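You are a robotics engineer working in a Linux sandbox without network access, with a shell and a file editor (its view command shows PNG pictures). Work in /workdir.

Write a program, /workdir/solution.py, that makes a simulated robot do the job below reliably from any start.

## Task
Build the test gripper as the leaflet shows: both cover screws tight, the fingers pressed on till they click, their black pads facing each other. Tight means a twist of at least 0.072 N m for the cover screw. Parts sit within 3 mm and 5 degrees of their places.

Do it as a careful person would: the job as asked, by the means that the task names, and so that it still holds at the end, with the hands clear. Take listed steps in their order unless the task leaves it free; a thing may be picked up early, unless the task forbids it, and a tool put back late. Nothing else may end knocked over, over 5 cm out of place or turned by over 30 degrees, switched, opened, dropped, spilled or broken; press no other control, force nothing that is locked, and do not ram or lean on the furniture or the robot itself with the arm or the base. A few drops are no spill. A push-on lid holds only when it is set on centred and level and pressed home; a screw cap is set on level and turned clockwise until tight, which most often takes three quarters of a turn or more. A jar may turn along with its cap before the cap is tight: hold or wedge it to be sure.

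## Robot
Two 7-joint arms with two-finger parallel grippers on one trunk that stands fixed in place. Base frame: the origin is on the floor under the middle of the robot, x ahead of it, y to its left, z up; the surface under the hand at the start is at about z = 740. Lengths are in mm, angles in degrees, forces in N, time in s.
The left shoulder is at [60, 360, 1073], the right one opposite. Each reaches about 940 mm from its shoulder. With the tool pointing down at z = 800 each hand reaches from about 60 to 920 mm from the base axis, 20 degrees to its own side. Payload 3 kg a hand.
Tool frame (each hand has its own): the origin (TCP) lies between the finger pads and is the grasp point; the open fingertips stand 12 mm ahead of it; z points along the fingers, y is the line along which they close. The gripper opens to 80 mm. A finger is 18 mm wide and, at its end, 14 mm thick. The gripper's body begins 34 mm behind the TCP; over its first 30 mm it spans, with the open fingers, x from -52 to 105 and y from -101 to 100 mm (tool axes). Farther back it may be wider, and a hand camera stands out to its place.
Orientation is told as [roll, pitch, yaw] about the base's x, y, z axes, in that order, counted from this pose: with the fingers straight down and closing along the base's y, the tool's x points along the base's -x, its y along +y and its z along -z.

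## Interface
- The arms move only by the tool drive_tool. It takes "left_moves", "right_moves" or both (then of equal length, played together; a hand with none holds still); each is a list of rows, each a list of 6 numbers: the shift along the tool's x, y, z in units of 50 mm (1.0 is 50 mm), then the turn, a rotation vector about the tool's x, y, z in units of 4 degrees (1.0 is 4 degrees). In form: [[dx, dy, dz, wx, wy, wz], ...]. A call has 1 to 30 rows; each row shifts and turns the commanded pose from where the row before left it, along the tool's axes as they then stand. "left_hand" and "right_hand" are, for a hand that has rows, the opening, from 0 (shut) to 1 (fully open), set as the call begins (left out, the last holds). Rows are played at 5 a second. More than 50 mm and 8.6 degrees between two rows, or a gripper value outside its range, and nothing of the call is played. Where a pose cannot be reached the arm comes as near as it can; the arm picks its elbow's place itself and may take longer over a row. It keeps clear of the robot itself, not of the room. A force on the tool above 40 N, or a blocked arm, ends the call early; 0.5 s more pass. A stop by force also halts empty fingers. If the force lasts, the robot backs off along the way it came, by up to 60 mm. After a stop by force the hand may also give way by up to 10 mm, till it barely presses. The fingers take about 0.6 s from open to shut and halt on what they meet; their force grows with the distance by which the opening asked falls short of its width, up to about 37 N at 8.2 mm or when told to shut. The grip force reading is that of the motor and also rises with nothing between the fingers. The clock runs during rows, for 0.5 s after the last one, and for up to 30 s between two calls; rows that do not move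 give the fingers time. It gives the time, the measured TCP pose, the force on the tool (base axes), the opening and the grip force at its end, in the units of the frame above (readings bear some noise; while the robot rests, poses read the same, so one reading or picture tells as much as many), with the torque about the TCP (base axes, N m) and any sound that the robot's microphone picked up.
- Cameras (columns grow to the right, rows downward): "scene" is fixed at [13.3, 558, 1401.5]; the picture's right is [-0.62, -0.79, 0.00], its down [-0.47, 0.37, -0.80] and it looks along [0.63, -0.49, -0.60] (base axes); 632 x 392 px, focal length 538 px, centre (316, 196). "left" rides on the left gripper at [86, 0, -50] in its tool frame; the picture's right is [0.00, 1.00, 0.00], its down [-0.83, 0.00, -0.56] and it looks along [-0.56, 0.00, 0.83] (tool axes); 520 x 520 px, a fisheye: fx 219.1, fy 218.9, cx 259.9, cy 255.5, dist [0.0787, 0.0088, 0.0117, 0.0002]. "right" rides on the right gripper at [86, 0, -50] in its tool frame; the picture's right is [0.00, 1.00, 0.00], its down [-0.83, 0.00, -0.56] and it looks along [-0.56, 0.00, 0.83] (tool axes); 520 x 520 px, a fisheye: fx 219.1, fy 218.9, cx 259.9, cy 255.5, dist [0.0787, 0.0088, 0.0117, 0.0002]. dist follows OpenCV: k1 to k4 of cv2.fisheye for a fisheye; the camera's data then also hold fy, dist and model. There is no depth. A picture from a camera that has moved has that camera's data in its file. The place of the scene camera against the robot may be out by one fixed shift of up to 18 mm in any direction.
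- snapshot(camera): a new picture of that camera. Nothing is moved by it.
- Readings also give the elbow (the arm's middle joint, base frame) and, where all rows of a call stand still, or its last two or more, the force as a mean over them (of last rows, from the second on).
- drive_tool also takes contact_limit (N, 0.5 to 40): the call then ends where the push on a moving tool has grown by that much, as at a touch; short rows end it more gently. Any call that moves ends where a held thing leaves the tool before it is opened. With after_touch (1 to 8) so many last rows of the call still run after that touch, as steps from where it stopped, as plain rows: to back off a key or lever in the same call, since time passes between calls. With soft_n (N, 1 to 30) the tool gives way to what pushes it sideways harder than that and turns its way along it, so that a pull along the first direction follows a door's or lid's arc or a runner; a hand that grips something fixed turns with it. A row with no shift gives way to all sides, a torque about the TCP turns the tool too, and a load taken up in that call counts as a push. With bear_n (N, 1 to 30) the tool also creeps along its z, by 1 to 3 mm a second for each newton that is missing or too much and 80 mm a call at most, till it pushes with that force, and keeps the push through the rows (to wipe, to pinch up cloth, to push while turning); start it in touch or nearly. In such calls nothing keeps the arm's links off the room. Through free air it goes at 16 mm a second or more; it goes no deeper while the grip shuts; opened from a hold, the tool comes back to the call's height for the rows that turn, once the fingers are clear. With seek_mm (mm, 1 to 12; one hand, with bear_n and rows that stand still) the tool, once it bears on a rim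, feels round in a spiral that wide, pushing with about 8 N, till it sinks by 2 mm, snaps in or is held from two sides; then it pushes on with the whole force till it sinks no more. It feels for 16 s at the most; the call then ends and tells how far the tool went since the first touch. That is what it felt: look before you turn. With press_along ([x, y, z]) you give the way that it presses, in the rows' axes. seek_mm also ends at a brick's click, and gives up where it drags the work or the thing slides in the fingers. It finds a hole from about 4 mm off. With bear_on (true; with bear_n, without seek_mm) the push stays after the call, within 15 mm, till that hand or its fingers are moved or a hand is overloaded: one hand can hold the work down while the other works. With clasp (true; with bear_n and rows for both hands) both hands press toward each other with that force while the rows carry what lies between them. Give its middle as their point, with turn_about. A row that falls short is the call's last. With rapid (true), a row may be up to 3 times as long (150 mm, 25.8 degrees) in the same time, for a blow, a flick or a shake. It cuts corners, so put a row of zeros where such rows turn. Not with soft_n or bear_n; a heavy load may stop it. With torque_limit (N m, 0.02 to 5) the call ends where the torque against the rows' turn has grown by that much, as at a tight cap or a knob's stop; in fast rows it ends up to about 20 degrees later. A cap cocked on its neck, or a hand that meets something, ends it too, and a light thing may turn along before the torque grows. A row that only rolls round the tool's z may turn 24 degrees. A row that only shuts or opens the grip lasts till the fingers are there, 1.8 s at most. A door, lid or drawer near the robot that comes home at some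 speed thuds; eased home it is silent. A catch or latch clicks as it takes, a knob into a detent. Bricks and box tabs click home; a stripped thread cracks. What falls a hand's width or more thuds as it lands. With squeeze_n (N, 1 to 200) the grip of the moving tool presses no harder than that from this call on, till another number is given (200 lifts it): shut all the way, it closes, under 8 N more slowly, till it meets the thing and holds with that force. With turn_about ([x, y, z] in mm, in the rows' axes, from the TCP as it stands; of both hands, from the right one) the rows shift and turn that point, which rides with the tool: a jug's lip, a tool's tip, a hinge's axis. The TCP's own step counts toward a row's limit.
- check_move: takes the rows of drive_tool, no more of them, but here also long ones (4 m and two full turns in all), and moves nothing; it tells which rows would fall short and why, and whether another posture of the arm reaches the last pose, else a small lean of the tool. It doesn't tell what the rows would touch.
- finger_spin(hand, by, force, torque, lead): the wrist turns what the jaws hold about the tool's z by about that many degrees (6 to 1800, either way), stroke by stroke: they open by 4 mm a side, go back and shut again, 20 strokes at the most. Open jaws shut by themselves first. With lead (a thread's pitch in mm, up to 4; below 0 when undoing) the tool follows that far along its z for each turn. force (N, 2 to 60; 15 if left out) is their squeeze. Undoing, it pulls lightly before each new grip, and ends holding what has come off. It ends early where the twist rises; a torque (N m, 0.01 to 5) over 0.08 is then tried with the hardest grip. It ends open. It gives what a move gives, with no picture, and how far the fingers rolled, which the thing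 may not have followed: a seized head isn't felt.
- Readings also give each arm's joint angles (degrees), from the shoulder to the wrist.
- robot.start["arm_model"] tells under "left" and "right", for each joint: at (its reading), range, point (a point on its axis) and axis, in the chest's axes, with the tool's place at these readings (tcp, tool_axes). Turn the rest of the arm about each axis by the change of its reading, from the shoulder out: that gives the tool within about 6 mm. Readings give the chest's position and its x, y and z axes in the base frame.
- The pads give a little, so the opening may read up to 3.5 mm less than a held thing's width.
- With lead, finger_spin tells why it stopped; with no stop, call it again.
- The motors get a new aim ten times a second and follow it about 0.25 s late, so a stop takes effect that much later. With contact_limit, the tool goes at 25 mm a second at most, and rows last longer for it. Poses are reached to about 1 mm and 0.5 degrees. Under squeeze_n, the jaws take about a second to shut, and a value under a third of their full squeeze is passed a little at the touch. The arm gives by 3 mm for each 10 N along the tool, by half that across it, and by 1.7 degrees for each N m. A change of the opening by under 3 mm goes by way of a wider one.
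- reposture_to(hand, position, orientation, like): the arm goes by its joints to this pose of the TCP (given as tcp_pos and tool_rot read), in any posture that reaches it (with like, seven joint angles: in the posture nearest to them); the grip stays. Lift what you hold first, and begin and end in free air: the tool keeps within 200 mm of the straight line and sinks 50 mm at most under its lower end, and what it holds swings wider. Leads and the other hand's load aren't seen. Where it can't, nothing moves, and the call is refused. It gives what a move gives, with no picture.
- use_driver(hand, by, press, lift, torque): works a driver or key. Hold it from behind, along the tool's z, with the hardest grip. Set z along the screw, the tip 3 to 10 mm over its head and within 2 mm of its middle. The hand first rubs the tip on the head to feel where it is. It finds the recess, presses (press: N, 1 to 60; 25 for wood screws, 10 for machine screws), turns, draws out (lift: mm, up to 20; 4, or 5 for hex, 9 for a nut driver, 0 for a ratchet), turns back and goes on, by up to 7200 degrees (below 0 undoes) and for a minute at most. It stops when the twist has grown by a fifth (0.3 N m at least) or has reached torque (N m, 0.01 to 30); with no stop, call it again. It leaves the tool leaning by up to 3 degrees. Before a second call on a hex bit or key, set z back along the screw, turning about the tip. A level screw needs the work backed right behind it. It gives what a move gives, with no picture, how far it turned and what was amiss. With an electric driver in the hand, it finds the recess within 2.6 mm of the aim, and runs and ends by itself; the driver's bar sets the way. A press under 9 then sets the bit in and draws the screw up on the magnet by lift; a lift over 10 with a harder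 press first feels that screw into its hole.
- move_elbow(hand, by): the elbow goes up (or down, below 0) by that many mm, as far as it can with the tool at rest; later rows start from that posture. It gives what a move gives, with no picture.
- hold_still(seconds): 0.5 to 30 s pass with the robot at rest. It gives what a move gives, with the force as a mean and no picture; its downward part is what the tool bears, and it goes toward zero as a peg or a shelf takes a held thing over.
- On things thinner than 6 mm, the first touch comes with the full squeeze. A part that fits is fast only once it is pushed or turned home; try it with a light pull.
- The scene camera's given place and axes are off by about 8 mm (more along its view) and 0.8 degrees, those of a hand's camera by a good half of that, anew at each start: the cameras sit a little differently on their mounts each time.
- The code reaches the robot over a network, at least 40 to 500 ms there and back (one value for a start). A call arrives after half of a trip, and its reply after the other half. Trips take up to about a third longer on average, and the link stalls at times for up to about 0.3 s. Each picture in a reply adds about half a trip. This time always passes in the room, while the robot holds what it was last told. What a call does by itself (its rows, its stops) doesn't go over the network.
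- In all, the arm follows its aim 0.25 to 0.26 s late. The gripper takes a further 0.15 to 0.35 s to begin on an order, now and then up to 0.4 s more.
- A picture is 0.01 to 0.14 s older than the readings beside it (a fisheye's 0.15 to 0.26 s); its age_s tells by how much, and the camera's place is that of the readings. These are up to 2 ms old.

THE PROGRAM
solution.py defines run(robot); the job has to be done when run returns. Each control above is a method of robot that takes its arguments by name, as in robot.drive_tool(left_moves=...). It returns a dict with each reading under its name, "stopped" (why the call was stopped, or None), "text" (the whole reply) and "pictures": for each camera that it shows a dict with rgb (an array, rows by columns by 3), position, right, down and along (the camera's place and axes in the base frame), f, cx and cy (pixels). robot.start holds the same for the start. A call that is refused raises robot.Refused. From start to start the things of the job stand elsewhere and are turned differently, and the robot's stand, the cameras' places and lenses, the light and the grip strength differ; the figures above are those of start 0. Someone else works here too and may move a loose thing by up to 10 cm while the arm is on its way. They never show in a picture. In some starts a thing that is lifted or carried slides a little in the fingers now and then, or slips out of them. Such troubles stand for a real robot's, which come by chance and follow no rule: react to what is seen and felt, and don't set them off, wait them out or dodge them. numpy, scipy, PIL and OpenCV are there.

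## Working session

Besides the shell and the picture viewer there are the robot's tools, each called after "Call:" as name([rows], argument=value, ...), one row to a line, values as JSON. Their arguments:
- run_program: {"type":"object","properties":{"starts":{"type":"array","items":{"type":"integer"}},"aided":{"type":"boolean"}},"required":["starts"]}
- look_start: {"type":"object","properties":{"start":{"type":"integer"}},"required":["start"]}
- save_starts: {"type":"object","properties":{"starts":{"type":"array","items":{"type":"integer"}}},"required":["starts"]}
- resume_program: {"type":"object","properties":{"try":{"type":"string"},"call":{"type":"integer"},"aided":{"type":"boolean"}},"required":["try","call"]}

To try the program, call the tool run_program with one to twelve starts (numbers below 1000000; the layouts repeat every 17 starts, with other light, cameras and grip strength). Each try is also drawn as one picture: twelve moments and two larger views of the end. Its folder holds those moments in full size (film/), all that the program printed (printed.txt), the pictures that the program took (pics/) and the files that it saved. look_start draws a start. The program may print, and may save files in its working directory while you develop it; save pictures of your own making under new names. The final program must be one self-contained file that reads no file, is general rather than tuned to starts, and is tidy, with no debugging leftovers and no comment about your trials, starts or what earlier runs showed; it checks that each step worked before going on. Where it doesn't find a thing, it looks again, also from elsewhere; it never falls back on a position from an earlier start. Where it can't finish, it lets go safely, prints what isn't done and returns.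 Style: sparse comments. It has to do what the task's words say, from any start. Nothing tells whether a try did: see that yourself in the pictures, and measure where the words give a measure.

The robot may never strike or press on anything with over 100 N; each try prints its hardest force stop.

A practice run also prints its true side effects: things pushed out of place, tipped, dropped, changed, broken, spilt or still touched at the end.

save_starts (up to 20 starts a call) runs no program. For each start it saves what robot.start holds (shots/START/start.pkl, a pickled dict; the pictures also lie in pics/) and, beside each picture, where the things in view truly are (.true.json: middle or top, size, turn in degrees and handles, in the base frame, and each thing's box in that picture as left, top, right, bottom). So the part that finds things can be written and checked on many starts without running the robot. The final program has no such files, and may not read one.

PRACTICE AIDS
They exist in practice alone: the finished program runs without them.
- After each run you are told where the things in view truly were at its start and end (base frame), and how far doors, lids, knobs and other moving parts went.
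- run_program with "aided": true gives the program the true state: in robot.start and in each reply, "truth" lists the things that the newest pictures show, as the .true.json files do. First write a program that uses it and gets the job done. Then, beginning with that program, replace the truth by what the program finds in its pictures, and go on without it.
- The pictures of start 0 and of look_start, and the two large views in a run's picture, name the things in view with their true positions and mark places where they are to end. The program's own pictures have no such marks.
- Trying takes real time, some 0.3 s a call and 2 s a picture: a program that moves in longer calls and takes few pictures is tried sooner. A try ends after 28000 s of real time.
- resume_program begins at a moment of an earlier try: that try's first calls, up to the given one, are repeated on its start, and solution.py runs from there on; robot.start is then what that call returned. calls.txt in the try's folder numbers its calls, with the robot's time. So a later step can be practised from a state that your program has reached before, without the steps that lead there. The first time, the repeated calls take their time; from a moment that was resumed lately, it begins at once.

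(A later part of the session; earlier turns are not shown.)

```bash
cd /workdir; wc -l src/*.py; cat src/a_geom.py src/b_shapes.py
```

```text
  179 src/a_geom.py
   88 src/b_shapes.py
  273 src/c_vision.py
  187 src/d_arm.py
  208 src/e_bench.py
  112 src/f_crew.py
  122 src/g_grips.py
  177 src/h_hands.py
  293 src/i_build.py
 1639 total
"""Builds the test gripper: pinion, two racks, cover, two screws, two fingers."""
import functools
import itertools
from collections import namedtuple

import cv2
import numpy as np
from scipy import ndimage
from scipy.spatial import ConvexHull
from scipy.spatial.transform import Rotation

X, Y, Z = np.eye(3)
DOWN = np.diag([-1.0, 1.0, -1.0])
HANDS = ('left', 'right')


class Trouble(Exception):
    """A step did not work out."""


class Mislaid(Trouble):
    """The work has been moved."""


# ---------------------------------------------------------------- geometry

def unit(v):
    return v / (np.linalg.norm(v, axis=-1, keepdims=True) + 1e-12)


def turn(axis, degrees):
    return Rotation.from_rotvec(np.radians(degrees) * np.asarray(axis, float)).as_matrix()


def pose(p=(0, 0, 0), R=None):
    T = np.eye(4)
    T[:3, 3] = p
    if R is not None:
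        T[:3, :3] = R
    return T


def inverse(T):
    return pose(-T[:3, :3].T @ T[:3, 3], T[:3, :3].T)


def carry(T, P):
    return np.asarray(P, float) @ T[:3, :3].T + T[:3, 3]


def shifted(T, d):
    return pose(T[:3, 3] + d, T[:3, :3])


def nudged(T, d):
    return T @ pose(d[:3], Rotation.from_rotvec(d[3:]).as_matrix())


def rotvec(R):
    return Rotation.from_matrix(R).as_rotvec()


def angle(a, b):
    return np.degrees(np.arctan2(np.linalg.norm(np.cross(a, b)), np.dot(a, b)))


def heading(v):
    return np.degrees(np.arctan2(v[1], v[0]))


def apart(A, B):
    """Distance and angle between two poses."""
    return (np.linalg.norm(A[:3, 3] - B[:3, 3]),
            np.degrees(np.linalg.norm(rotvec(A[:3, :3].T @ B[:3, :3]))))


def swing(a, b):
    """The shortest rotation that takes direction a to direction b."""
    axis = np.cross(a, b)
    if np.linalg.norm(axis) < 1e-9:
        axis = np.cross(a, X if abs(a[0]) < 0.9 else Y)
    return turn(unit(axis), angle(a, b))


def thinned(items, most):
    return items[np.linspace(0, len(items) - 1, min(most, len(items))).astype(int)]


def grid(half_x, half_y, step):
    xs, ys = (np.arange(-(half // step), half // step + 1) * step for half in (half_x, half_y))
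    return np.stack(np.meshgrid(xs, ys, [0.0], indexing='ij'), -1)[:, :, 0]


def box(x0, x1, y0, y1, z0, z1):
    return np.array(list(itertools.product((x0, x1), (y0, y1), (z0, z1))), float)


def ring(radius, z, x=0.0, y=0.0, n=24):
    a = np.arange(n) * 2 * np.pi / n
    return np.stack([x + radius * np.cos(a), y + radius * np.sin(a), np.full(n, float(z))], 1)


def lathe(profile, x=0.0, y=0.0, n=24):
    return np.vstack([ring(r, z, x, y, n) for r, z in profile])


class Shape:
    """A union of convex solids, with points sampled along the edges that a camera can see."""

    def __init__(self, solids, marks=(), step=2.0):
        hulls = [ConvexHull(s) for s in solids]
        self.corners = np.vstack(solids)
        planes = [h.equations[np.unique(h.equations.round(4) + 0.0, axis=0, return_index=True)[1]] for h in hulls]
        self.planes = np.vstack(planes)
        self.firsts = np.cumsum([0] + [len(p) for p in planes[:-1]])
        self.middle = (self.corners.min(0) + self.corners.max(0)) / 2
        self.radius = np.linalg.norm(self.corners - self.middle, axis=1).max()
        rows = []
        for h in hulls:
            for i, others in enumerate(h.neighbors):
                for k, j in enumerate(others):
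                    na, nb = h.equations[i, :3], h.equations[j, :3]
                    if j > i and na @ nb < 0.9999:
                        a, b = h.points[np.delete(h.simplices[i], k)]
                        rows += [(p, unit(b - a), na, nb) for p in self.along(a, b, step)]
        rows = np.array(rows)
        rows = rows[self.is_edge(rows)]
        drawn = [(p, unit(b - a), n, n) for loop, n in marks
                 for a, b in zip(loop, np.roll(loop, 1, 0)) for p in self.along(a, b, step)]
        rounded = np.einsum('ij,ij->i', rows[:, 2], rows[:, 3]) > 0.84
        self.rounded = np.r_[rounded, np.zeros(len(drawn), bool)]
        self.points, self.tangents, self.na, self.nb = np.array(list(rows) + drawn).transpose(1, 0, 2)
        self.skin = self.spread(hulls, 3.0 if self.radius < 150 else 10.0)

    @staticmethod
    def along(a, b, step):
        n = max(1, int(np.linalg.norm(b - a) / step))
        return a + (b - a) * (np.arange(n)[:, None] + 0.5) / n

    def is_edge(self, rows):
        a = np.radians(np.arange(36) * 10 + 3)[:, None, None]
        around = np.cos(a) * rows[:, 2] + np.sin(a) * np.cross(rows[:, 1], rows[:, 2])
        filled = (self.distance(rows[:, 0] + 0.1 * around) < 0).sum(0)
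        return (filled != 18) & (filled < 33)

    def spread(self, hulls, step):
        out = [self.corners]
        for h in hulls:
            for a, b, c in h.points[h.simplices]:
                n = int(max(np.linalg.norm(b - a), np.linalg.norm(c - a), np.linalg.norm(c - b)) / step) + 1
                u, v = np.tril_indices(n + 1)
                out.append(a + np.outer(u / n, b - a) + np.outer(v / n, c - b))
        P = np.vstack(out)
        P = P[np.unique(np.floor(P / step), axis=0, return_index=True)[1]]
        return P[self.distance(P) > -0.3]

    def distance(self, P):
        """How far points lie outside (a lower bound); below zero inside."""
        d = P @ self.planes[:, :3].T + self.planes[:, 3]
        return np.maximum.reduceat(d, self.firsts, axis=-1).min(-1)

    def hides(self, P, eye, grow=-0.05):
        """Which points it keeps from being seen."""
        hidden = np.linalg.norm(np.cross(unit(P - eye), self.middle - eye), axis=1) < self.radius + 2 * abs(grow)
        d0 = P[hidden] @ self.planes[:, :3].T + self.planes[:, 3] - grow
        slope = self.planes[:, :3] @ eye + self.planes[:, 3] - grow - d0
        slope[np.abs(slope) < 1e-9] = 1e-9
        t = -d0 / slope
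        enter = np.maximum.reduceat(np.where(slope < 0, t, 0), self.firsts, axis=1)
        leave = np.minimum.reduceat(np.where(slope > 0, t, 1), self.firsts, axis=1)
        hidden[hidden] = (np.maximum(enter, 0) < np.minimum(leave, 1)).any(1)
        return hidden

    def seen_from(self, eye):
        sight = eye - self.points
        fa, fb = np.einsum('ij,ij->i', sight, self.na) > 0, np.einsum('ij,ij->i', sight, self.nb) > 0
        lengthwise = np.abs(np.einsum('ij,ij->i', unit(sight), self.tangents)) > 0.95
        found = np.flatnonzero(np.where(self.rounded, fa != fb, fa | fb) & ~lengthwise)
        return found[~self.hides(self.points[found], eye)]


# ---------------------------------------------------------------- the kit, in mm

def rectangle(x0, x1, y0, y1, z):
    return np.array([(x0, y0, z), (x1, y0, z), (x1, y1, z), (x0, y1, z)], float)


SCREW_X, POST_X, POCKET, BODY_HEIGHT, COVER_THICK = 57.0, 35.0, 12.0, 46.0, 6.0

# Body: the origin is the middle of its top face, x its long way.
BODY_BOXES = [box(-66, 66, -27, 27, -36, -POCKET), box(-66, -46, -27, 27, -POCKET, 0), box(46, 66, -27, 27, -POCKET, 0),
              box(-46, 46, 21.6, 27, -POCKET, 0), box(-46, 46, -27, -21.6, -POCKET, 0),
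              box(-49.5, 49.5, -41.5, 41.5, -BODY_HEIGHT, -37), box(-30, 30, -20, 20, -37, -36)]
BODY = Shape(BODY_BOXES, [(ring(2.5, 0, s * SCREW_X, 0, 10), Z) for s in (-1, 1)], step=3.0)

# Cover: the origin is the middle of its underside.
COVER = Shape(
    [box(-66, 66, s * 8, s * 27, 0, 6) for s in (-1, 1)] + [box(s * 43.5, s * 66, -8, 8, 0, 6) for s in (-1, 1)]
    + [box(-18.5, 18.5, -8, 8, 0, 6)],
    [(ring(r, 6, s * SCREW_X, s * y, 10), Z) for s in (-1, 1) for r, y in ((2.75, 0), (2.2, 18))], step=3.0)

# Rack: the origin is under its post, x runs along its toothed arm.
RACK = Shape(
    [box(-9, 9, -21, 21, 0, 11), box(9, 48, 10, 21, 0, 11),
     np.vstack([box(-5, 5, -7, 7, 11, 32), rectangle(-4, 4, -6, 6, 34)])], step=1.5)

# Finger: the origin is under its socket, x points the way its pad faces.
FINGER = Shape(
    [box(-9.5, 9.5, -11.2, 11.2, 0, 24),
     np.vstack([rectangle(-9.5, 9.5, -9.5, 9.5, 24), rectangle(1.6, 9.5, -9.5, 9.5, 66)]),
     box(9.5, 12, -8.5, 8.5, 40, 64)], step=1.5)

PINION = Shape([lathe([(10.6, 0), (10.6, 11)], n=20)], [(ring(3.15, 11, n=40), Z), (ring(3.15, 0, n=40), -Z)], step=2.0)

# Screw: the origin is its tip.
SCREW = Shape([lathe([(2.3, 0), (2.3, 14)], n=16), lathe([(4.5, 14), (4.5, 16.5), (3.5, 18)], n=16)],
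              [(ring(2.1, 18, n=12), Z)], step=1.0)

# Screwdriver: the origin is its tip, z runs up its handle.
DRIVER = Shape(
    [lathe([(0.5, 0), (2.85, 4), (2.85, 101)], n=12), lathe([(8, 101), (12.2, 104), (13.3, 110), (12.5, 125.7)], n=16),
     lathe([(12.3, 125.7), (15.4, 142), (16.2, 160), (16.5, 193), (15, 199.5), (10.5, 203), (5, 204)], n=16)],
    [(np.array([a, b]), unit((a + b) * (1, 1, 0))) for loop in (ring(2.95, 13.5, n=6), ring(16.6, 187.7, n=16))
     for a, b in zip(loop, np.roll(loop, 1, 0))], step=4.0)

# rests: the sides on which a part can lie, the usual one first. spins: how often it repeats about its z.
# mark: the point of it that stands out in its colour, and reach: how far from there that may seem to be.
# sure: how well close pictures must bear it out.
Kind = namedtuple('Kind', 'shape count colour rests spins mark reach sure')
KINDS = {
    'body': Kind(BODY, 1, 'dark', [-Z], 2, (0, 0, -15), 48, 0.45),
    'cover': Kind(COVER, 1, 'red', [-Z], 2, (0, 0, 3), 32, 0.45),
    'screwdriver': Kind(DRIVER, 1, 'yellow', [(-1, 0, -0.05)], 1, (0, 0, 113), 16, 0.28),
    'finger': Kind(FINGER, 2, 'orange', [-Z, -X, Y, -Y, (1, 0, -0.06), (-1, 0, 0.26)], 1, (0, 0, 16), 21, 0.42),
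    'pinion': Kind(PINION, 1, 'yellow', [-Z, -X], 24, (0, 0, 6), 10, 0.45),
    'rack': Kind(RACK, 2, 'steel', [-Z, -X, (0, 0.84, 0.55), Y, -Y, (0.46, 0, 0.89)], 1, (12, 4, 8), 30, 0.42),
    'screw': Kind(SCREW, 2, 'steel', [-Z, (-1, 0, -0.15), Z], 24, (0, 0, 11), 9, 0.33),
}
TURNED = ('screwdriver', 'pinion', 'screw')

# Board: the origin is the middle of its top. It bears a strip and the cover's two supports.
BOARD_THICK = 10.0
FITTINGS = [box(155, 239, 7, 32, 0, 8), box(162, 170, 60, 130, 0, 8), box(230, 238, 60, 130, 0, 8)]
BOARD_BOXES = [box(-309.3, 309.3, -159.3, 159.3, -BOARD_THICK, 0)] + FITTINGS
LABEL = Shape([box(-296, -184, -151, -135, -1, 0)], step=50.0)
BOARD, FITTED = Shape(BOARD_BOXES, [(rectangle(-296, -184, -151, -135, 0), Z)], step=8.0), Shape(FITTINGS, step=8.0)
TERRACES = {'board': BOARD_BOXES, 'body': BODY_BOXES, 'cover': [box(-66, 66, -27, 27, 0, COVER_THICK)]}

# Leaflet: the origin is the middle of its foot, it leans back along y.
LEAFLET = Shape([np.vstack([rectangle(-210, 210, 0, 0.6, 0), rectangle(-210, 210, 139.4, 140, 262)])], step=10.0)
LEAFLET_STAND = Shape([np.vstack([rectangle(-210, 210, 0, 200, -20), LEAFLET.corners])], step=100.0)

# The robot's own hand, in its tool frame. A jaw's origin is on its pad.
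JAW = Shape([box(-8.7, 8.7, 0.3, 14.7, -6.3, 11), box(-10.5, 10.5, 12, 25.5, -34, -22),
             np.vstack([rectangle(-9, 9, 8, 15, -6), rectangle(-10.5, 10.5, 15, 25.5, -22)])], step=20.0)
BROW = Shape([box(-21, 21, -101, 101, -60, -34)], step=40.0)
PALM = Shape([np.vstack([rectangle(-21, 21, -101, 101, -34), box(-32, 32, -104, 104, -110, -60)]),
              box(-53, -30, -50, 50, -82, -44), box(66, 106, -15, 15, -70, -31), box(30, 70, -6, 6, -90, -50),
              lathe([(50, -100), (62, -150), (62, -290)], n=10)], step=20.0)

# The lines of the open jaws that the hand's own camera sees clearly.
JAW_LINES = [((7.8, 41, 9.7), (7.8, 48.5, 9.7)), ((-8.5, 41, -6.3), (-8.5, 48.5, -6.3)),
             ((8.8, 49.45, -5), (8.8, 49.45, 8.5)), ((8.45, 54.6, -4), (8.45, 54.6, 8.5)),
             ((8, 48.75, -6), (-7, 48.75, -6)), ((8.85, 56.35, -8.1), (10.05, 63.85, -20.1)),
             ((10.35, 65.3, -24), (10.35, 65.3, -32))]
OPEN_JAWS = Shape([box(-1, 1, -1, 1, -200, -199)],
                  [(np.array(ends) * (1, s, 1), X) for ends in JAW_LINES for s in (-1, 1)], step=2.0)
```

```bash
cd /workdir; cat src/c_vision.py src/d_arm.py
```

```text
# ---------------------------------------------------------------- pictures

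HUES = {'red': 10, 'orange': 53, 'yellow': 76}


class Camera:
    """A camera's nominal mount, and how far it really sits from that."""

    def __init__(self, name, mount):
        self.name, self.mount = name, mount
        self.error, self.grey = np.zeros(6), np.full(3, 130.0)


class View:
    def __init__(self, picture, camera, tools, gaps):
        self.camera, self.tools, self.gaps = camera, tools, gaps
        self.rgb = picture['rgb']
        self.told = tools.get(camera.name, np.eye(4)) @ camera.mount
        self.focal = np.array([picture['f'], picture.get('fy', picture['f'])])
        self.centre = np.array([picture['cx'], picture['cy']])
        self.fisheye = picture['dist'] if picture.get('model') == 'fisheye' else None
        self.hands = [p for name in HANDS for p in hand_parts(name, gaps[name], BROW if name == camera.name else PALM)]
        self.slopes, self.maps = None, {}

    @property
    def pose(self):
        return nudged(self.told, self.camera.error)

    def bend(self, t):
        k, s = self.fisheye, t * t
        return t * (1 + s * (k[0] + s * (k[1] + s * (k[2] + s * k[3]))))

    def pixels(self, C):
        """Pixels of points given in the camera's own axes."""
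        if self.fisheye is None:
            return C[..., :2] / np.maximum(C[..., 2:], 1e-3) * self.focal + self.centre
        r = np.linalg.norm(C[..., :2], axis=-1, keepdims=True) + 1e-9
        return self.bend(np.minimum(np.arctan2(r, C[..., 2:]), 1.6)) * C[..., :2] / r * self.focal + self.centre

    def project(self, P):
        return self.pixels(carry(inverse(self.pose), P))

    def rays(self, uv):
        """Directions through pixels, in the camera's own axes."""
        xy = (np.asarray(uv, float) - self.centre) / self.focal
        r = np.linalg.norm(xy, axis=-1, keepdims=True) + 1e-12
        if self.fisheye is None:
            t = np.arctan(r)
        else:
            table = np.linspace(0, 1.6, 1601)
            t = np.interp(r, self.bend(table), table)
        return np.concatenate([np.sin(t) * xy / r, np.cos(t)], -1)

    def inside(self, uv, margin=3):
        h, w = self.rgb.shape[:2]
        ok = (uv > margin).all(-1) & (uv < np.array([w, h]) - 1 - margin).all(-1)
        if self.fisheye is not None:
            ok &= np.linalg.norm(uv - self.centre, axis=-1) < 255 - margin
        return ok

    def gradients(self):
        if self.slopes is None:
            image = cv2.GaussianBlur(self.rgb.astype(np.float32), (0, 0), 0.6)
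            light = cv2.GaussianBlur(image.mean(2), (0, 0), 4)[..., None]
            self.slopes = [cv2.Scharr(image, -1, i, 1 - i) / 32 * np.sqrt(140 / (light + 20)) for i in (1, 0)]
        return self.slopes

    def sharpness(self, uv, normals):
        """Strength of an edge across the normals, less that along them."""
        gx, gy = (sample(g, uv) for g in self.gradients())
        nx, ny = normals[..., :1], normals[..., 1:]
        return np.linalg.norm(gx * nx + gy * ny, axis=-1), np.linalg.norm(gy * nx - gx * ny, axis=-1)

    def tensor(self):
        gx, gy = self.gradients()
        return (gx * gx).sum(2), (gx * gy).sum(2), (gy * gy).sum(2)

    def corners(self):
        xx, xy, yy = (cv2.GaussianBlur(t, (0, 0), 2.0) for t in self.tensor())
        least = np.maximum((xx + yy) / 2 - np.hypot((xx - yy) / 2, xy) - 0.05 * (xx + yy), 0)
        return least / (least + 8)

    def likeness(self, uv, colour):
        """How much the pixels look like the colour, judged against the grey of the board."""
        shade = np.log((sample(self.rgb, uv) + 6.0) / self.camera.grey)
        a, b = shade[..., 0] - shade[..., 1], shade[..., 1] - shade[..., 2]
        if colour in HUES:
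            off = np.abs(np.degrees(np.arctan2(b, a)) - HUES[colour])
            return np.clip(np.hypot(a, b) * 4 - 1, 0, 1) * np.clip((15 - off) / 6, 0, 1)
        plain = np.clip((0.3 - np.hypot(a, b)) * 7, 0, 1)
        return plain * np.clip(-0.8 - 2.5 * shade.mean(-1), 0, 1) if colour == 'dark' else plain

    def evidence(self, span):
        """For each pixel and each of eight directions, how clear an edge lies within span pixels."""
        if span not in self.maps:
            xx, xy, yy = self.tensor()
            power, way = xx + yy, 0.5 * np.arctan2(2 * xy, xx - yy)
            clarity = power / (power + 25) * power / (cv2.dilate(power, np.ones((3, 3))) + 1e-6)
            clarity *= self.inside(np.indices(power.shape)[::-1].transpose(1, 2, 0), 4)
            disc = cv2.getStructuringElement(cv2.MORPH_ELLIPSE, (2 * span - 1,) * 2)
            layers = np.stack([cv2.dilate(clarity * np.cos(way - k * np.pi / 8) ** 8, disc) for k in range(8)], -1)
            layers = cv2.GaussianBlur(layers, (0, 0), 0.3 + span / 2.5)
            self.maps[span] = (layers - 0.5 * layers.mean(-1, keepdims=True)).astype(np.float16)
        return self.maps[span]


def sample(image, uv):
    flat = np.asarray(uv, np.float32).reshape(-1, 2)
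    n = len(flat)
    padded = np.zeros((n // 1024 + 1, 1024, 2), np.float32)
    padded.reshape(-1, 2)[:n] = flat
    values = cv2.remap(image, padded, None, cv2.INTER_LINEAR)
    return values.reshape((-1,) + image.shape[2:])[:n].reshape(uv.shape[:-1] + image.shape[2:])


class Thing:
    def __init__(self, kind, shape, T, hand=None):
        self.kind, self.shape, self.T, self.hand = kind, shape, T, hand

    @property
    def middle(self):
        return carry(self.T, self.shape.middle)

    @property
    def pivot(self):
        """The point about which it is likeliest to have turned: its middle, or the pads while it is held."""
        return inverse(self.T)[:3, 3] if self.hand else self.shape.middle

    @property
    def fringe(self):
        return {'jaw': 0.8, 'palm': 0.8, 'board': -1.0}.get(self.kind, -0.3)

    def place(self, view):
        """Its pose in the base frame when the picture was taken; T is in the tool frame while a hand holds it."""
        return view.tools[self.hand] @ self.T if self.hand else self.T


def hand_parts(name, gap, palm=PALM):
    jaws = [Thing('jaw', JAW, pose((0, s * gap / 2, 0), turn(Z, 90 - 90 * s)), name) for s in (1, -1)]
    return jaws + [Thing('palm', palm, pose(), name)]


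def outline(view, thing, others=()):
    """The thing's edge points that the view shows: their indices, pixels and normals in the picture."""
    camera = view.pose
    T = inverse(camera) @ thing.place(view)
    shown = thing.shape.seen_from(inverse(T)[:3, 3])
    P = thing.shape.points[shown]
    uv = view.pixels(carry(T, P))
    keep = view.inside(uv)
    for other in [] if thing.shape is OPEN_JAWS else view.hands + list(others):
        if other is not thing and keep.any():
            back = inverse(other.place(view))
            keep &= ~other.shape.hides(carry(back @ thing.place(view), P), carry(back, camera[:3, 3]), other.fringe)
    shown, uv = shown[keep], uv[keep]
    way = unit(view.pixels(carry(T, P[keep] + 0.1 * thing.shape.tangents[shown])) - uv)
    return shown, uv, way[:, ::-1] * (1, -1)


def find_edges(view, uv, normals, span):
    """Offsets along the normals to the likeliest edges within span pixels, and how clear these are."""
    step = 0.5 if span < 8 else 1.0
    offsets = np.arange(-span - step, span + 1.5 * step, step)
    across, along = view.sharpness(uv[:, None] + offsets[:, None] * normals[:, None], normals[:, None])
    mid = across[:, 1:-1]
    peak = (mid > across[:, :-2]) & (mid >= across[:, 2:]) & (mid > 1.5 * along[:, 1:-1])
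    merit = peak * mid / (mid + 12) * np.exp(-(offsets[1:-1] / span) ** 2)
    k = merit.argmax(1)
    a, b, c = (across[np.arange(len(uv)), k + i] for i in range(3))
    found = merit.max(1) > 0
    shift = np.where(found, 0.5 * (a - c) / np.minimum(a - 2 * b + c, -1e-6), 0)
    return offsets[k + 1] + step * shift, found * b ** 2 / (b ** 2 + 25)


def constraints(view, thing, others, span):
    """Edge points of the model, and the planes through the camera in which the picture puts them."""
    shown, uv, normals = outline(view, thing, others)
    if len(shown) < 4:
        return None
    offsets, clarity = find_edges(view, uv, normals, span)
    at = uv + offsets[:, None] * normals
    planes = unit(np.cross(view.rays(at), view.rays(at + normals[:, ::-1] * (1, -1))))
    return thing.shape.points[shown], planes, clarity


def refine(views, things, spans, slack, others=(), cameras=()):
    """Fits the things' poses to the views, and the mounts of the given cameras with them.

    slack is how far a pose may plausibly move: three lengths and three angles, in its parent's axes.
    """
    pairs = list(itertools.product(views, range(len(things))))
    slack = np.broadcast_to(slack, (len(things), 6))
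    for camera in cameras:
        if camera.name in HANDS:
            pairs += [(v, len(things)) for v in views if v.camera is camera and v.gaps[camera.name] > 79]
            things = things + [Thing('jaws', OPEN_JAWS, np.eye(4), camera.name)]
            slack = np.vstack([slack, np.full(6, 1e-3)])
    firsts, pivots = [t.T for t in things], [t.pivot for t in things]
    stiffness = 1 / (slack * np.r_[1, 1, 1, [np.pi / 180] * 3]) ** 2
    n = 6 * (len(things) + len(cameras))
    for span in spans:
        seen = [(v, k, constraints(v, things[k], others, span)) for v, k in pairs]
        for _ in range(2):
            H, g = np.zeros((n, n)), np.zeros(n)
            for view, k, found in seen:
                if found is None:
                    continue
                thing, (P, planes, clarity) = things[k], found
                T = inverse(view.pose) @ thing.place(view)
                C = carry(T, P)
                scale = view.focal[0] / np.linalg.norm(C, axis=1, keepdims=True)
                residual = (C * planes * scale).sum(1)
                R = thing.T[:3, :3]
                across = planes @ T[:3, :3] @ R.T
                J = np.c_[across, np.cross((P - pivots[k]) @ R.T, across)]
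                index = 6 * k + np.arange(6)
                if view.camera in cameras:
                    J = np.c_[J, -planes, -np.cross(C, planes)]
                    index = np.r_[index, 6 * (len(things) + cameras.index(view.camera)) + np.arange(6)]
                J = J * scale
                weight = clarity / (1 + (residual / max(0.6, span / 3)) ** 2) ** 2 / max(1, span / 3) ** 2
                H[np.ix_(index, index)] += J.T @ (J * weight[:, None])
                g[index] += J.T @ (residual * weight)
            drift = [np.r_[carry(t.T, p) - carry(f, p), rotvec(t.T[:3, :3] @ f[:3, :3].T)]
                     for t, f, p in zip(things, firsts, pivots)] + [c.error for c in cameras]
            prior = np.concatenate(list(stiffness) + [1 / np.r_[3, 3, 7, [0.008] * 3] ** 2] * len(cameras))
            steps = -np.linalg.solve(H + np.diag(prior), g + prior * np.concatenate(drift)).reshape(-1, 6)
            for thing, pivot, d in zip(things, pivots, steps):
                R = Rotation.from_rotvec(d[3:]).as_matrix() @ thing.T[:3, :3]
                thing.T = pose(carry(thing.T, pivot) + d[:3] - R @ pivot, R)
            for camera, d in zip(cameras, steps[len(things):]):
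                camera.error = camera.error + d


def match(views, thing, others=()):
    """The share of the thing's visible edges that the views bear out."""
    hits = []
    for view in views:
        shown, uv, normals = outline(view, thing, others)
        if len(shown) >= 4:
            offsets, clarity = find_edges(view, uv, normals, 2)
            hits.append(clarity * np.exp(-(offsets / 1.3) ** 2))
    return float(np.concatenate(hits).mean()) if hits else 0.0


def hunt(views, shape, trials, span, most=60):
    """Tries each pose at each of its offsets; gives the best place of each pose with its score, best first."""
    found = []
    for T, offsets in trials:
        total, count = np.zeros(len(offsets)), 0
        for view in views:
            back = inverse(view.pose)
            shown = thinned(shape.seen_from(inverse(back @ T)[:3, 3]), most)
            P = shape.points[shown]
            C = carry(back @ T, P)
            way = view.pixels(carry(back @ T, P + 0.1 * shape.tangents[shown])) - view.pixels(C)
            layer = np.rint(np.arctan2(-way[:, 0], way[:, 1]) * 8 / np.pi).astype(int) % 8
            uv = np.rint(view.pixels((C + (offsets @ back[:3, :3].T)[:, None]).astype(np.float32))).astype(int)
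            u, v = (np.clip(uv[..., i], 0, view.rgb.shape[1 - i] - 1) for i in (0, 1))
            total += view.evidence(span)[v, u, layer].sum(1, dtype=float)
            count += len(shown)
        found.append((total.max() / max(count, 1), shifted(T, offsets[total.argmax()])))
    return sorted(found, key=lambda item: -item[0])


def aim_by_jaws(view):
    """Finds roughly where a hand's camera sits from how it sees the open jaws."""
    tool, axes = view.tools[view.camera.name], view.told[:3, :3]
    offsets = (grid(9, 9, 1.5)[:, :, None] + np.arange(-16, 17, 2)[:, None] * Z).reshape(-1, 3)
    seen = hunt([view], OPEN_JAWS, [(tool, offsets @ axes.T)], 2, 120)[0][1]
    view.camera.error[:3] = (tool - seen)[:3, 3] @ axes


# ---------------------------------------------------------------- the arms

def tool_axes(yaw, lean=Z):
    """Tool axes for a heading, leaning so that the wrist lies along lean from the fingers."""
    return swing(Z, lean) @ turn(Z, yaw) @ DOWN


def yaw_and_lean(R):
    lean = -R[:, 2]
    return heading(-(swing(lean, Z) @ R)[:, 0]), lean


def rotations(axis, angles):
    K = np.cross(np.eye(3), axis)
    return np.eye(3) + np.sin(angles)[:, None, None] * K + (1 - np.cos(angles))[:, None, None] * (K @ K)


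class Kinematics:
    def __init__(self, model, chest):
        self.at, self.limits = np.radians(model['at']), np.radians(model['range'])
        self.points, self.axes = carry(chest, model['point']), unit(np.array(model['axis']) @ chest[:3, :3].T)
        self.tool = chest @ pose(model['tcp'], np.array(model['tool_axes']).T)
        self.shoulder = self.points[0]
        self.side = np.sign(self.axes[6, 2])

    def forward(self, q):
        R, p = np.tile(np.eye(3), (len(q), 1, 1)), np.zeros((len(q), 3))
        points, axes = [], []
        for i in range(7):
            points.append(R @ self.points[i] + p)
            axes.append(R @ self.axes[i])
            R = R @ rotations(self.axes[i], q[:, i] - self.at[i])
            p = points[-1] - R @ self.points[i]
        return R @ self.tool[:3, 3] + p, R @ self.tool[:3, :3], np.stack(points, 1), np.stack(axes, 1)

    def wrist(self, T):
        """The tool's yaw, counted the way round that the last joint can get there."""
        bearing = heading(T[:3, 3] - self.shoulder)
        middle = bearing + self.side * np.degrees(self.limits[6].mean())
        return middle + (yaw_and_lean(T[:3, :3])[0] - middle + 180) % 360 - 180

    def solve(self, poses):
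        """Elbow-up joint angles for the poses, and the degrees that they leave to the nearest limit."""
        poses = np.asarray(poses)
        bearing = np.radians([heading(T[:3, 3] - self.shoulder) for T in poses])
        q = np.tile(np.radians([0, 30, 0, 100, 0, 50, 0.0]), (len(poses), 1))
        q[:, 0] = -self.side * bearing
        q[:, 6] = self.side * (np.radians([self.wrist(T) for T in poses]) - bearing)
        for k in range(24):
            p, R, points, axes = self.forward(q)
            error = np.c_[(poses[:, :3, 3] - p) / 300, rotvec(poses[:, :3, :3] @ R.transpose(0, 2, 1))]
            J = np.concatenate([np.cross(axes, p[:, None] - points) / 300, axes], 2)
            solver = J @ np.linalg.inv(J.transpose(0, 2, 1) @ J + 2e-3 * np.eye(6))
            pull = -0.4 * q * np.eye(7)[2] * (k < 16)
            step = pull + (solver @ (error - (pull[:, None] @ J)[:, 0])[..., None])[..., 0]
            step /= np.maximum(1, np.abs(step).max(1, keepdims=True) / 0.35)
            q = np.clip(q + step, *self.limits.T)
        spare = np.degrees(np.minimum(q - self.limits[:, 0], self.limits[:, 1] - q))
        spare[:, 3] = np.minimum(spare[:, 3], np.degrees(q[:, 3]) - 27)
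        return q, np.where(np.linalg.norm(error, axis=1) < 0.01, spare.min(1), -99), points


def line(A, B, step, degrees):
    distance, arc = apart(A, B)
    n = max(1, int(np.ceil(max(distance / step, arc / degrees))))
    way = rotvec(A[:3, :3].T @ B[:3, :3])
    return [pose(A[:3, 3] + (B[:3, 3] - A[:3, 3]) * s, A[:3, :3] @ Rotation.from_rotvec(way * s).as_matrix())
            for s in np.arange(1, n + 1) / n]


def rows_through(poses):
    steps = [inverse(A) @ B for A, B in zip(poses, poses[1:])]
    return [np.r_[D[:3, 3] / 50, np.degrees(rotvec(D[:3, :3])) / 4].tolist() for D in steps]


class Arm:
    def __init__(self, rig, name):
        self.rig, self.name = rig, name
        start = rig.state
        self.model = Kinematics(start['arm_model'][name], pose(start['chest position'], np.array(start['chest axes']).T))
        self.aim = self.pose
        self.held, self.taken_from = None, None

    def read(self, key):
        return np.array(self.rig.state[f'{self.name}_{key}'], float)

    @property
    def pose(self):
        return pose(self.read('tcp_pos'), Rotation.from_euler('xyz', self.read('tool_rot'), degrees=True).as_matrix() @ DOWN)

    @property
    def gap(self):
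        return float(self.read('finger_gap'))

    @property
    def load(self):
        """Where the thing is that it holds."""
        return self.pose @ self.held.T

    def bringing(self, T):
        """The tool pose that puts the held thing at T."""
        return T @ inverse(self.held.T)

    def strain(self, poses):
        """How hard the poses are to take: nought if with ease, endless if not at all."""
        spare = self.model.solve(poses)[1]
        return np.where(spare > 3, np.maximum(25 - spare, 0) / 4, np.inf)

    def play(self, path, gap=None, **options):
        """Drives through the poses; tells whether it got to the last one."""
        if gap is not None:
            options[f'{self.name}_hand'] = float(np.clip(gap / 80, 0, 1))
        for first in range(0, len(path), 30):
            part = path[first:first + 30]
            reply = self.rig.call('drive_tool', **{f'{self.name}_moves': rows_through([self.aim] + part)}, **options)
            distance, arc = apart(self.pose, part[-1])
            astray = distance > 3 or arc > 1.5
            self.aim = self.pose if astray or reply['stopped'] else part[-1]
            if reply['stopped'] or astray and 'out of reach' in reply['text']:
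                return False
        return True

    def move(self, T, step=30.0, degrees=8.0, rest=0, **options):
        return self.play(line(self.aim, T, step, degrees) + [T] * rest, **options)

    def shift(self, d, **options):
        return self.move(shifted(self.aim, d), **options)

    def wait(self, rows=1, **options):
        return self.play([self.aim] * rows, **options)

    def settle(self, T, within=0.3, tries=5):
        """Brings the measured pose onto T, as the joints stick a little."""
        for attempt in range(tries):
            now = self.pose
            off = np.linalg.norm((now[:3, 3] - T[:3, 3]) * (1, 1, 0.5))
            if off < within * (1 + attempt / 4) and apart(now, T)[1] < 0.3:
                break
            self.aim = now if attempt or apart(now, self.aim)[0] < 0.8 else pose((now + self.aim)[:3, 3] / 2, self.aim[:3, :3])
            self.move(T, step=3.0, degrees=1.0)

    def sweep(self, A, B, step=45.0):
        """Poses from A to B that turn the wrist the way round that it can go."""
        yaws = [self.model.wrist(T) for T in (A, B)]
        leans = [-T[:3, 2] for T in (A, B)]
        arc = np.hypot(yaws[1] - yaws[0], angle(*leans))
        n = max(1, int(np.ceil(max(apart(A, B)[0] / step, arc / 7.5))))
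        return [pose(A[:3, 3] * (1 - s) + B[:3, 3] * s,
                     tool_axes(yaws[0] * (1 - s) + yaws[1] * s, unit(leans[0] * (1 - s) + leans[1] * s)))
                for s in np.arange(1, n + 1) / n]


class Rig:
    """The robot with its last readings and its cameras."""

    def __init__(self, robot):
        self.robot, self.state, self.snaps = robot, robot.start, 0
        self.arms = {name: Arm(self, name) for name in HANDS}
        self.cameras = {}
        for name, picture in robot.start['pictures'].items():
            axes = Rotation.from_matrix(np.stack([picture[k] for k in ('right', 'down', 'along')], 1)).as_matrix()
            carrier = self.arms[name].pose if name in HANDS else np.eye(4)
            self.cameras[name] = Camera(name, inverse(carrier) @ pose(picture['position'], axes))

    def call(self, control, **arguments):
        try:
            self.state = getattr(self.robot, control)(**arguments)
        except self.robot.Refused as refusal:
            raise Trouble(f'{control} was refused: {refusal}') from refusal
        self.snaps += any(line.startswith('heard') and 'snap' in line for line in self.state['text'].splitlines())
        return self.state

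    def view(self, name, picture):
        return View(picture, self.cameras[name], {n: a.pose for n, a in self.arms.items()},
                    {n: a.gap for n, a in self.arms.items()})

    def look(self, *names):
        self.call('hold_still', seconds=0.5)
        return [self.view(name, self.robot.snapshot(camera=name)['pictures'][name]) for name in names]

    def watching(self, name, target, distance, yaw, elevation):
        """The tool pose from which its camera looks at the target, so many degrees below level."""
        mount = self.cameras[name].mount
        R = turn(Z, yaw) @ turn(Y, elevation - 90 + angle(mount[:3, 2], Z)) @ DOWN
        return pose(target - R @ (distance * mount[:3, 2] + mount[:3, 3]), R)
```

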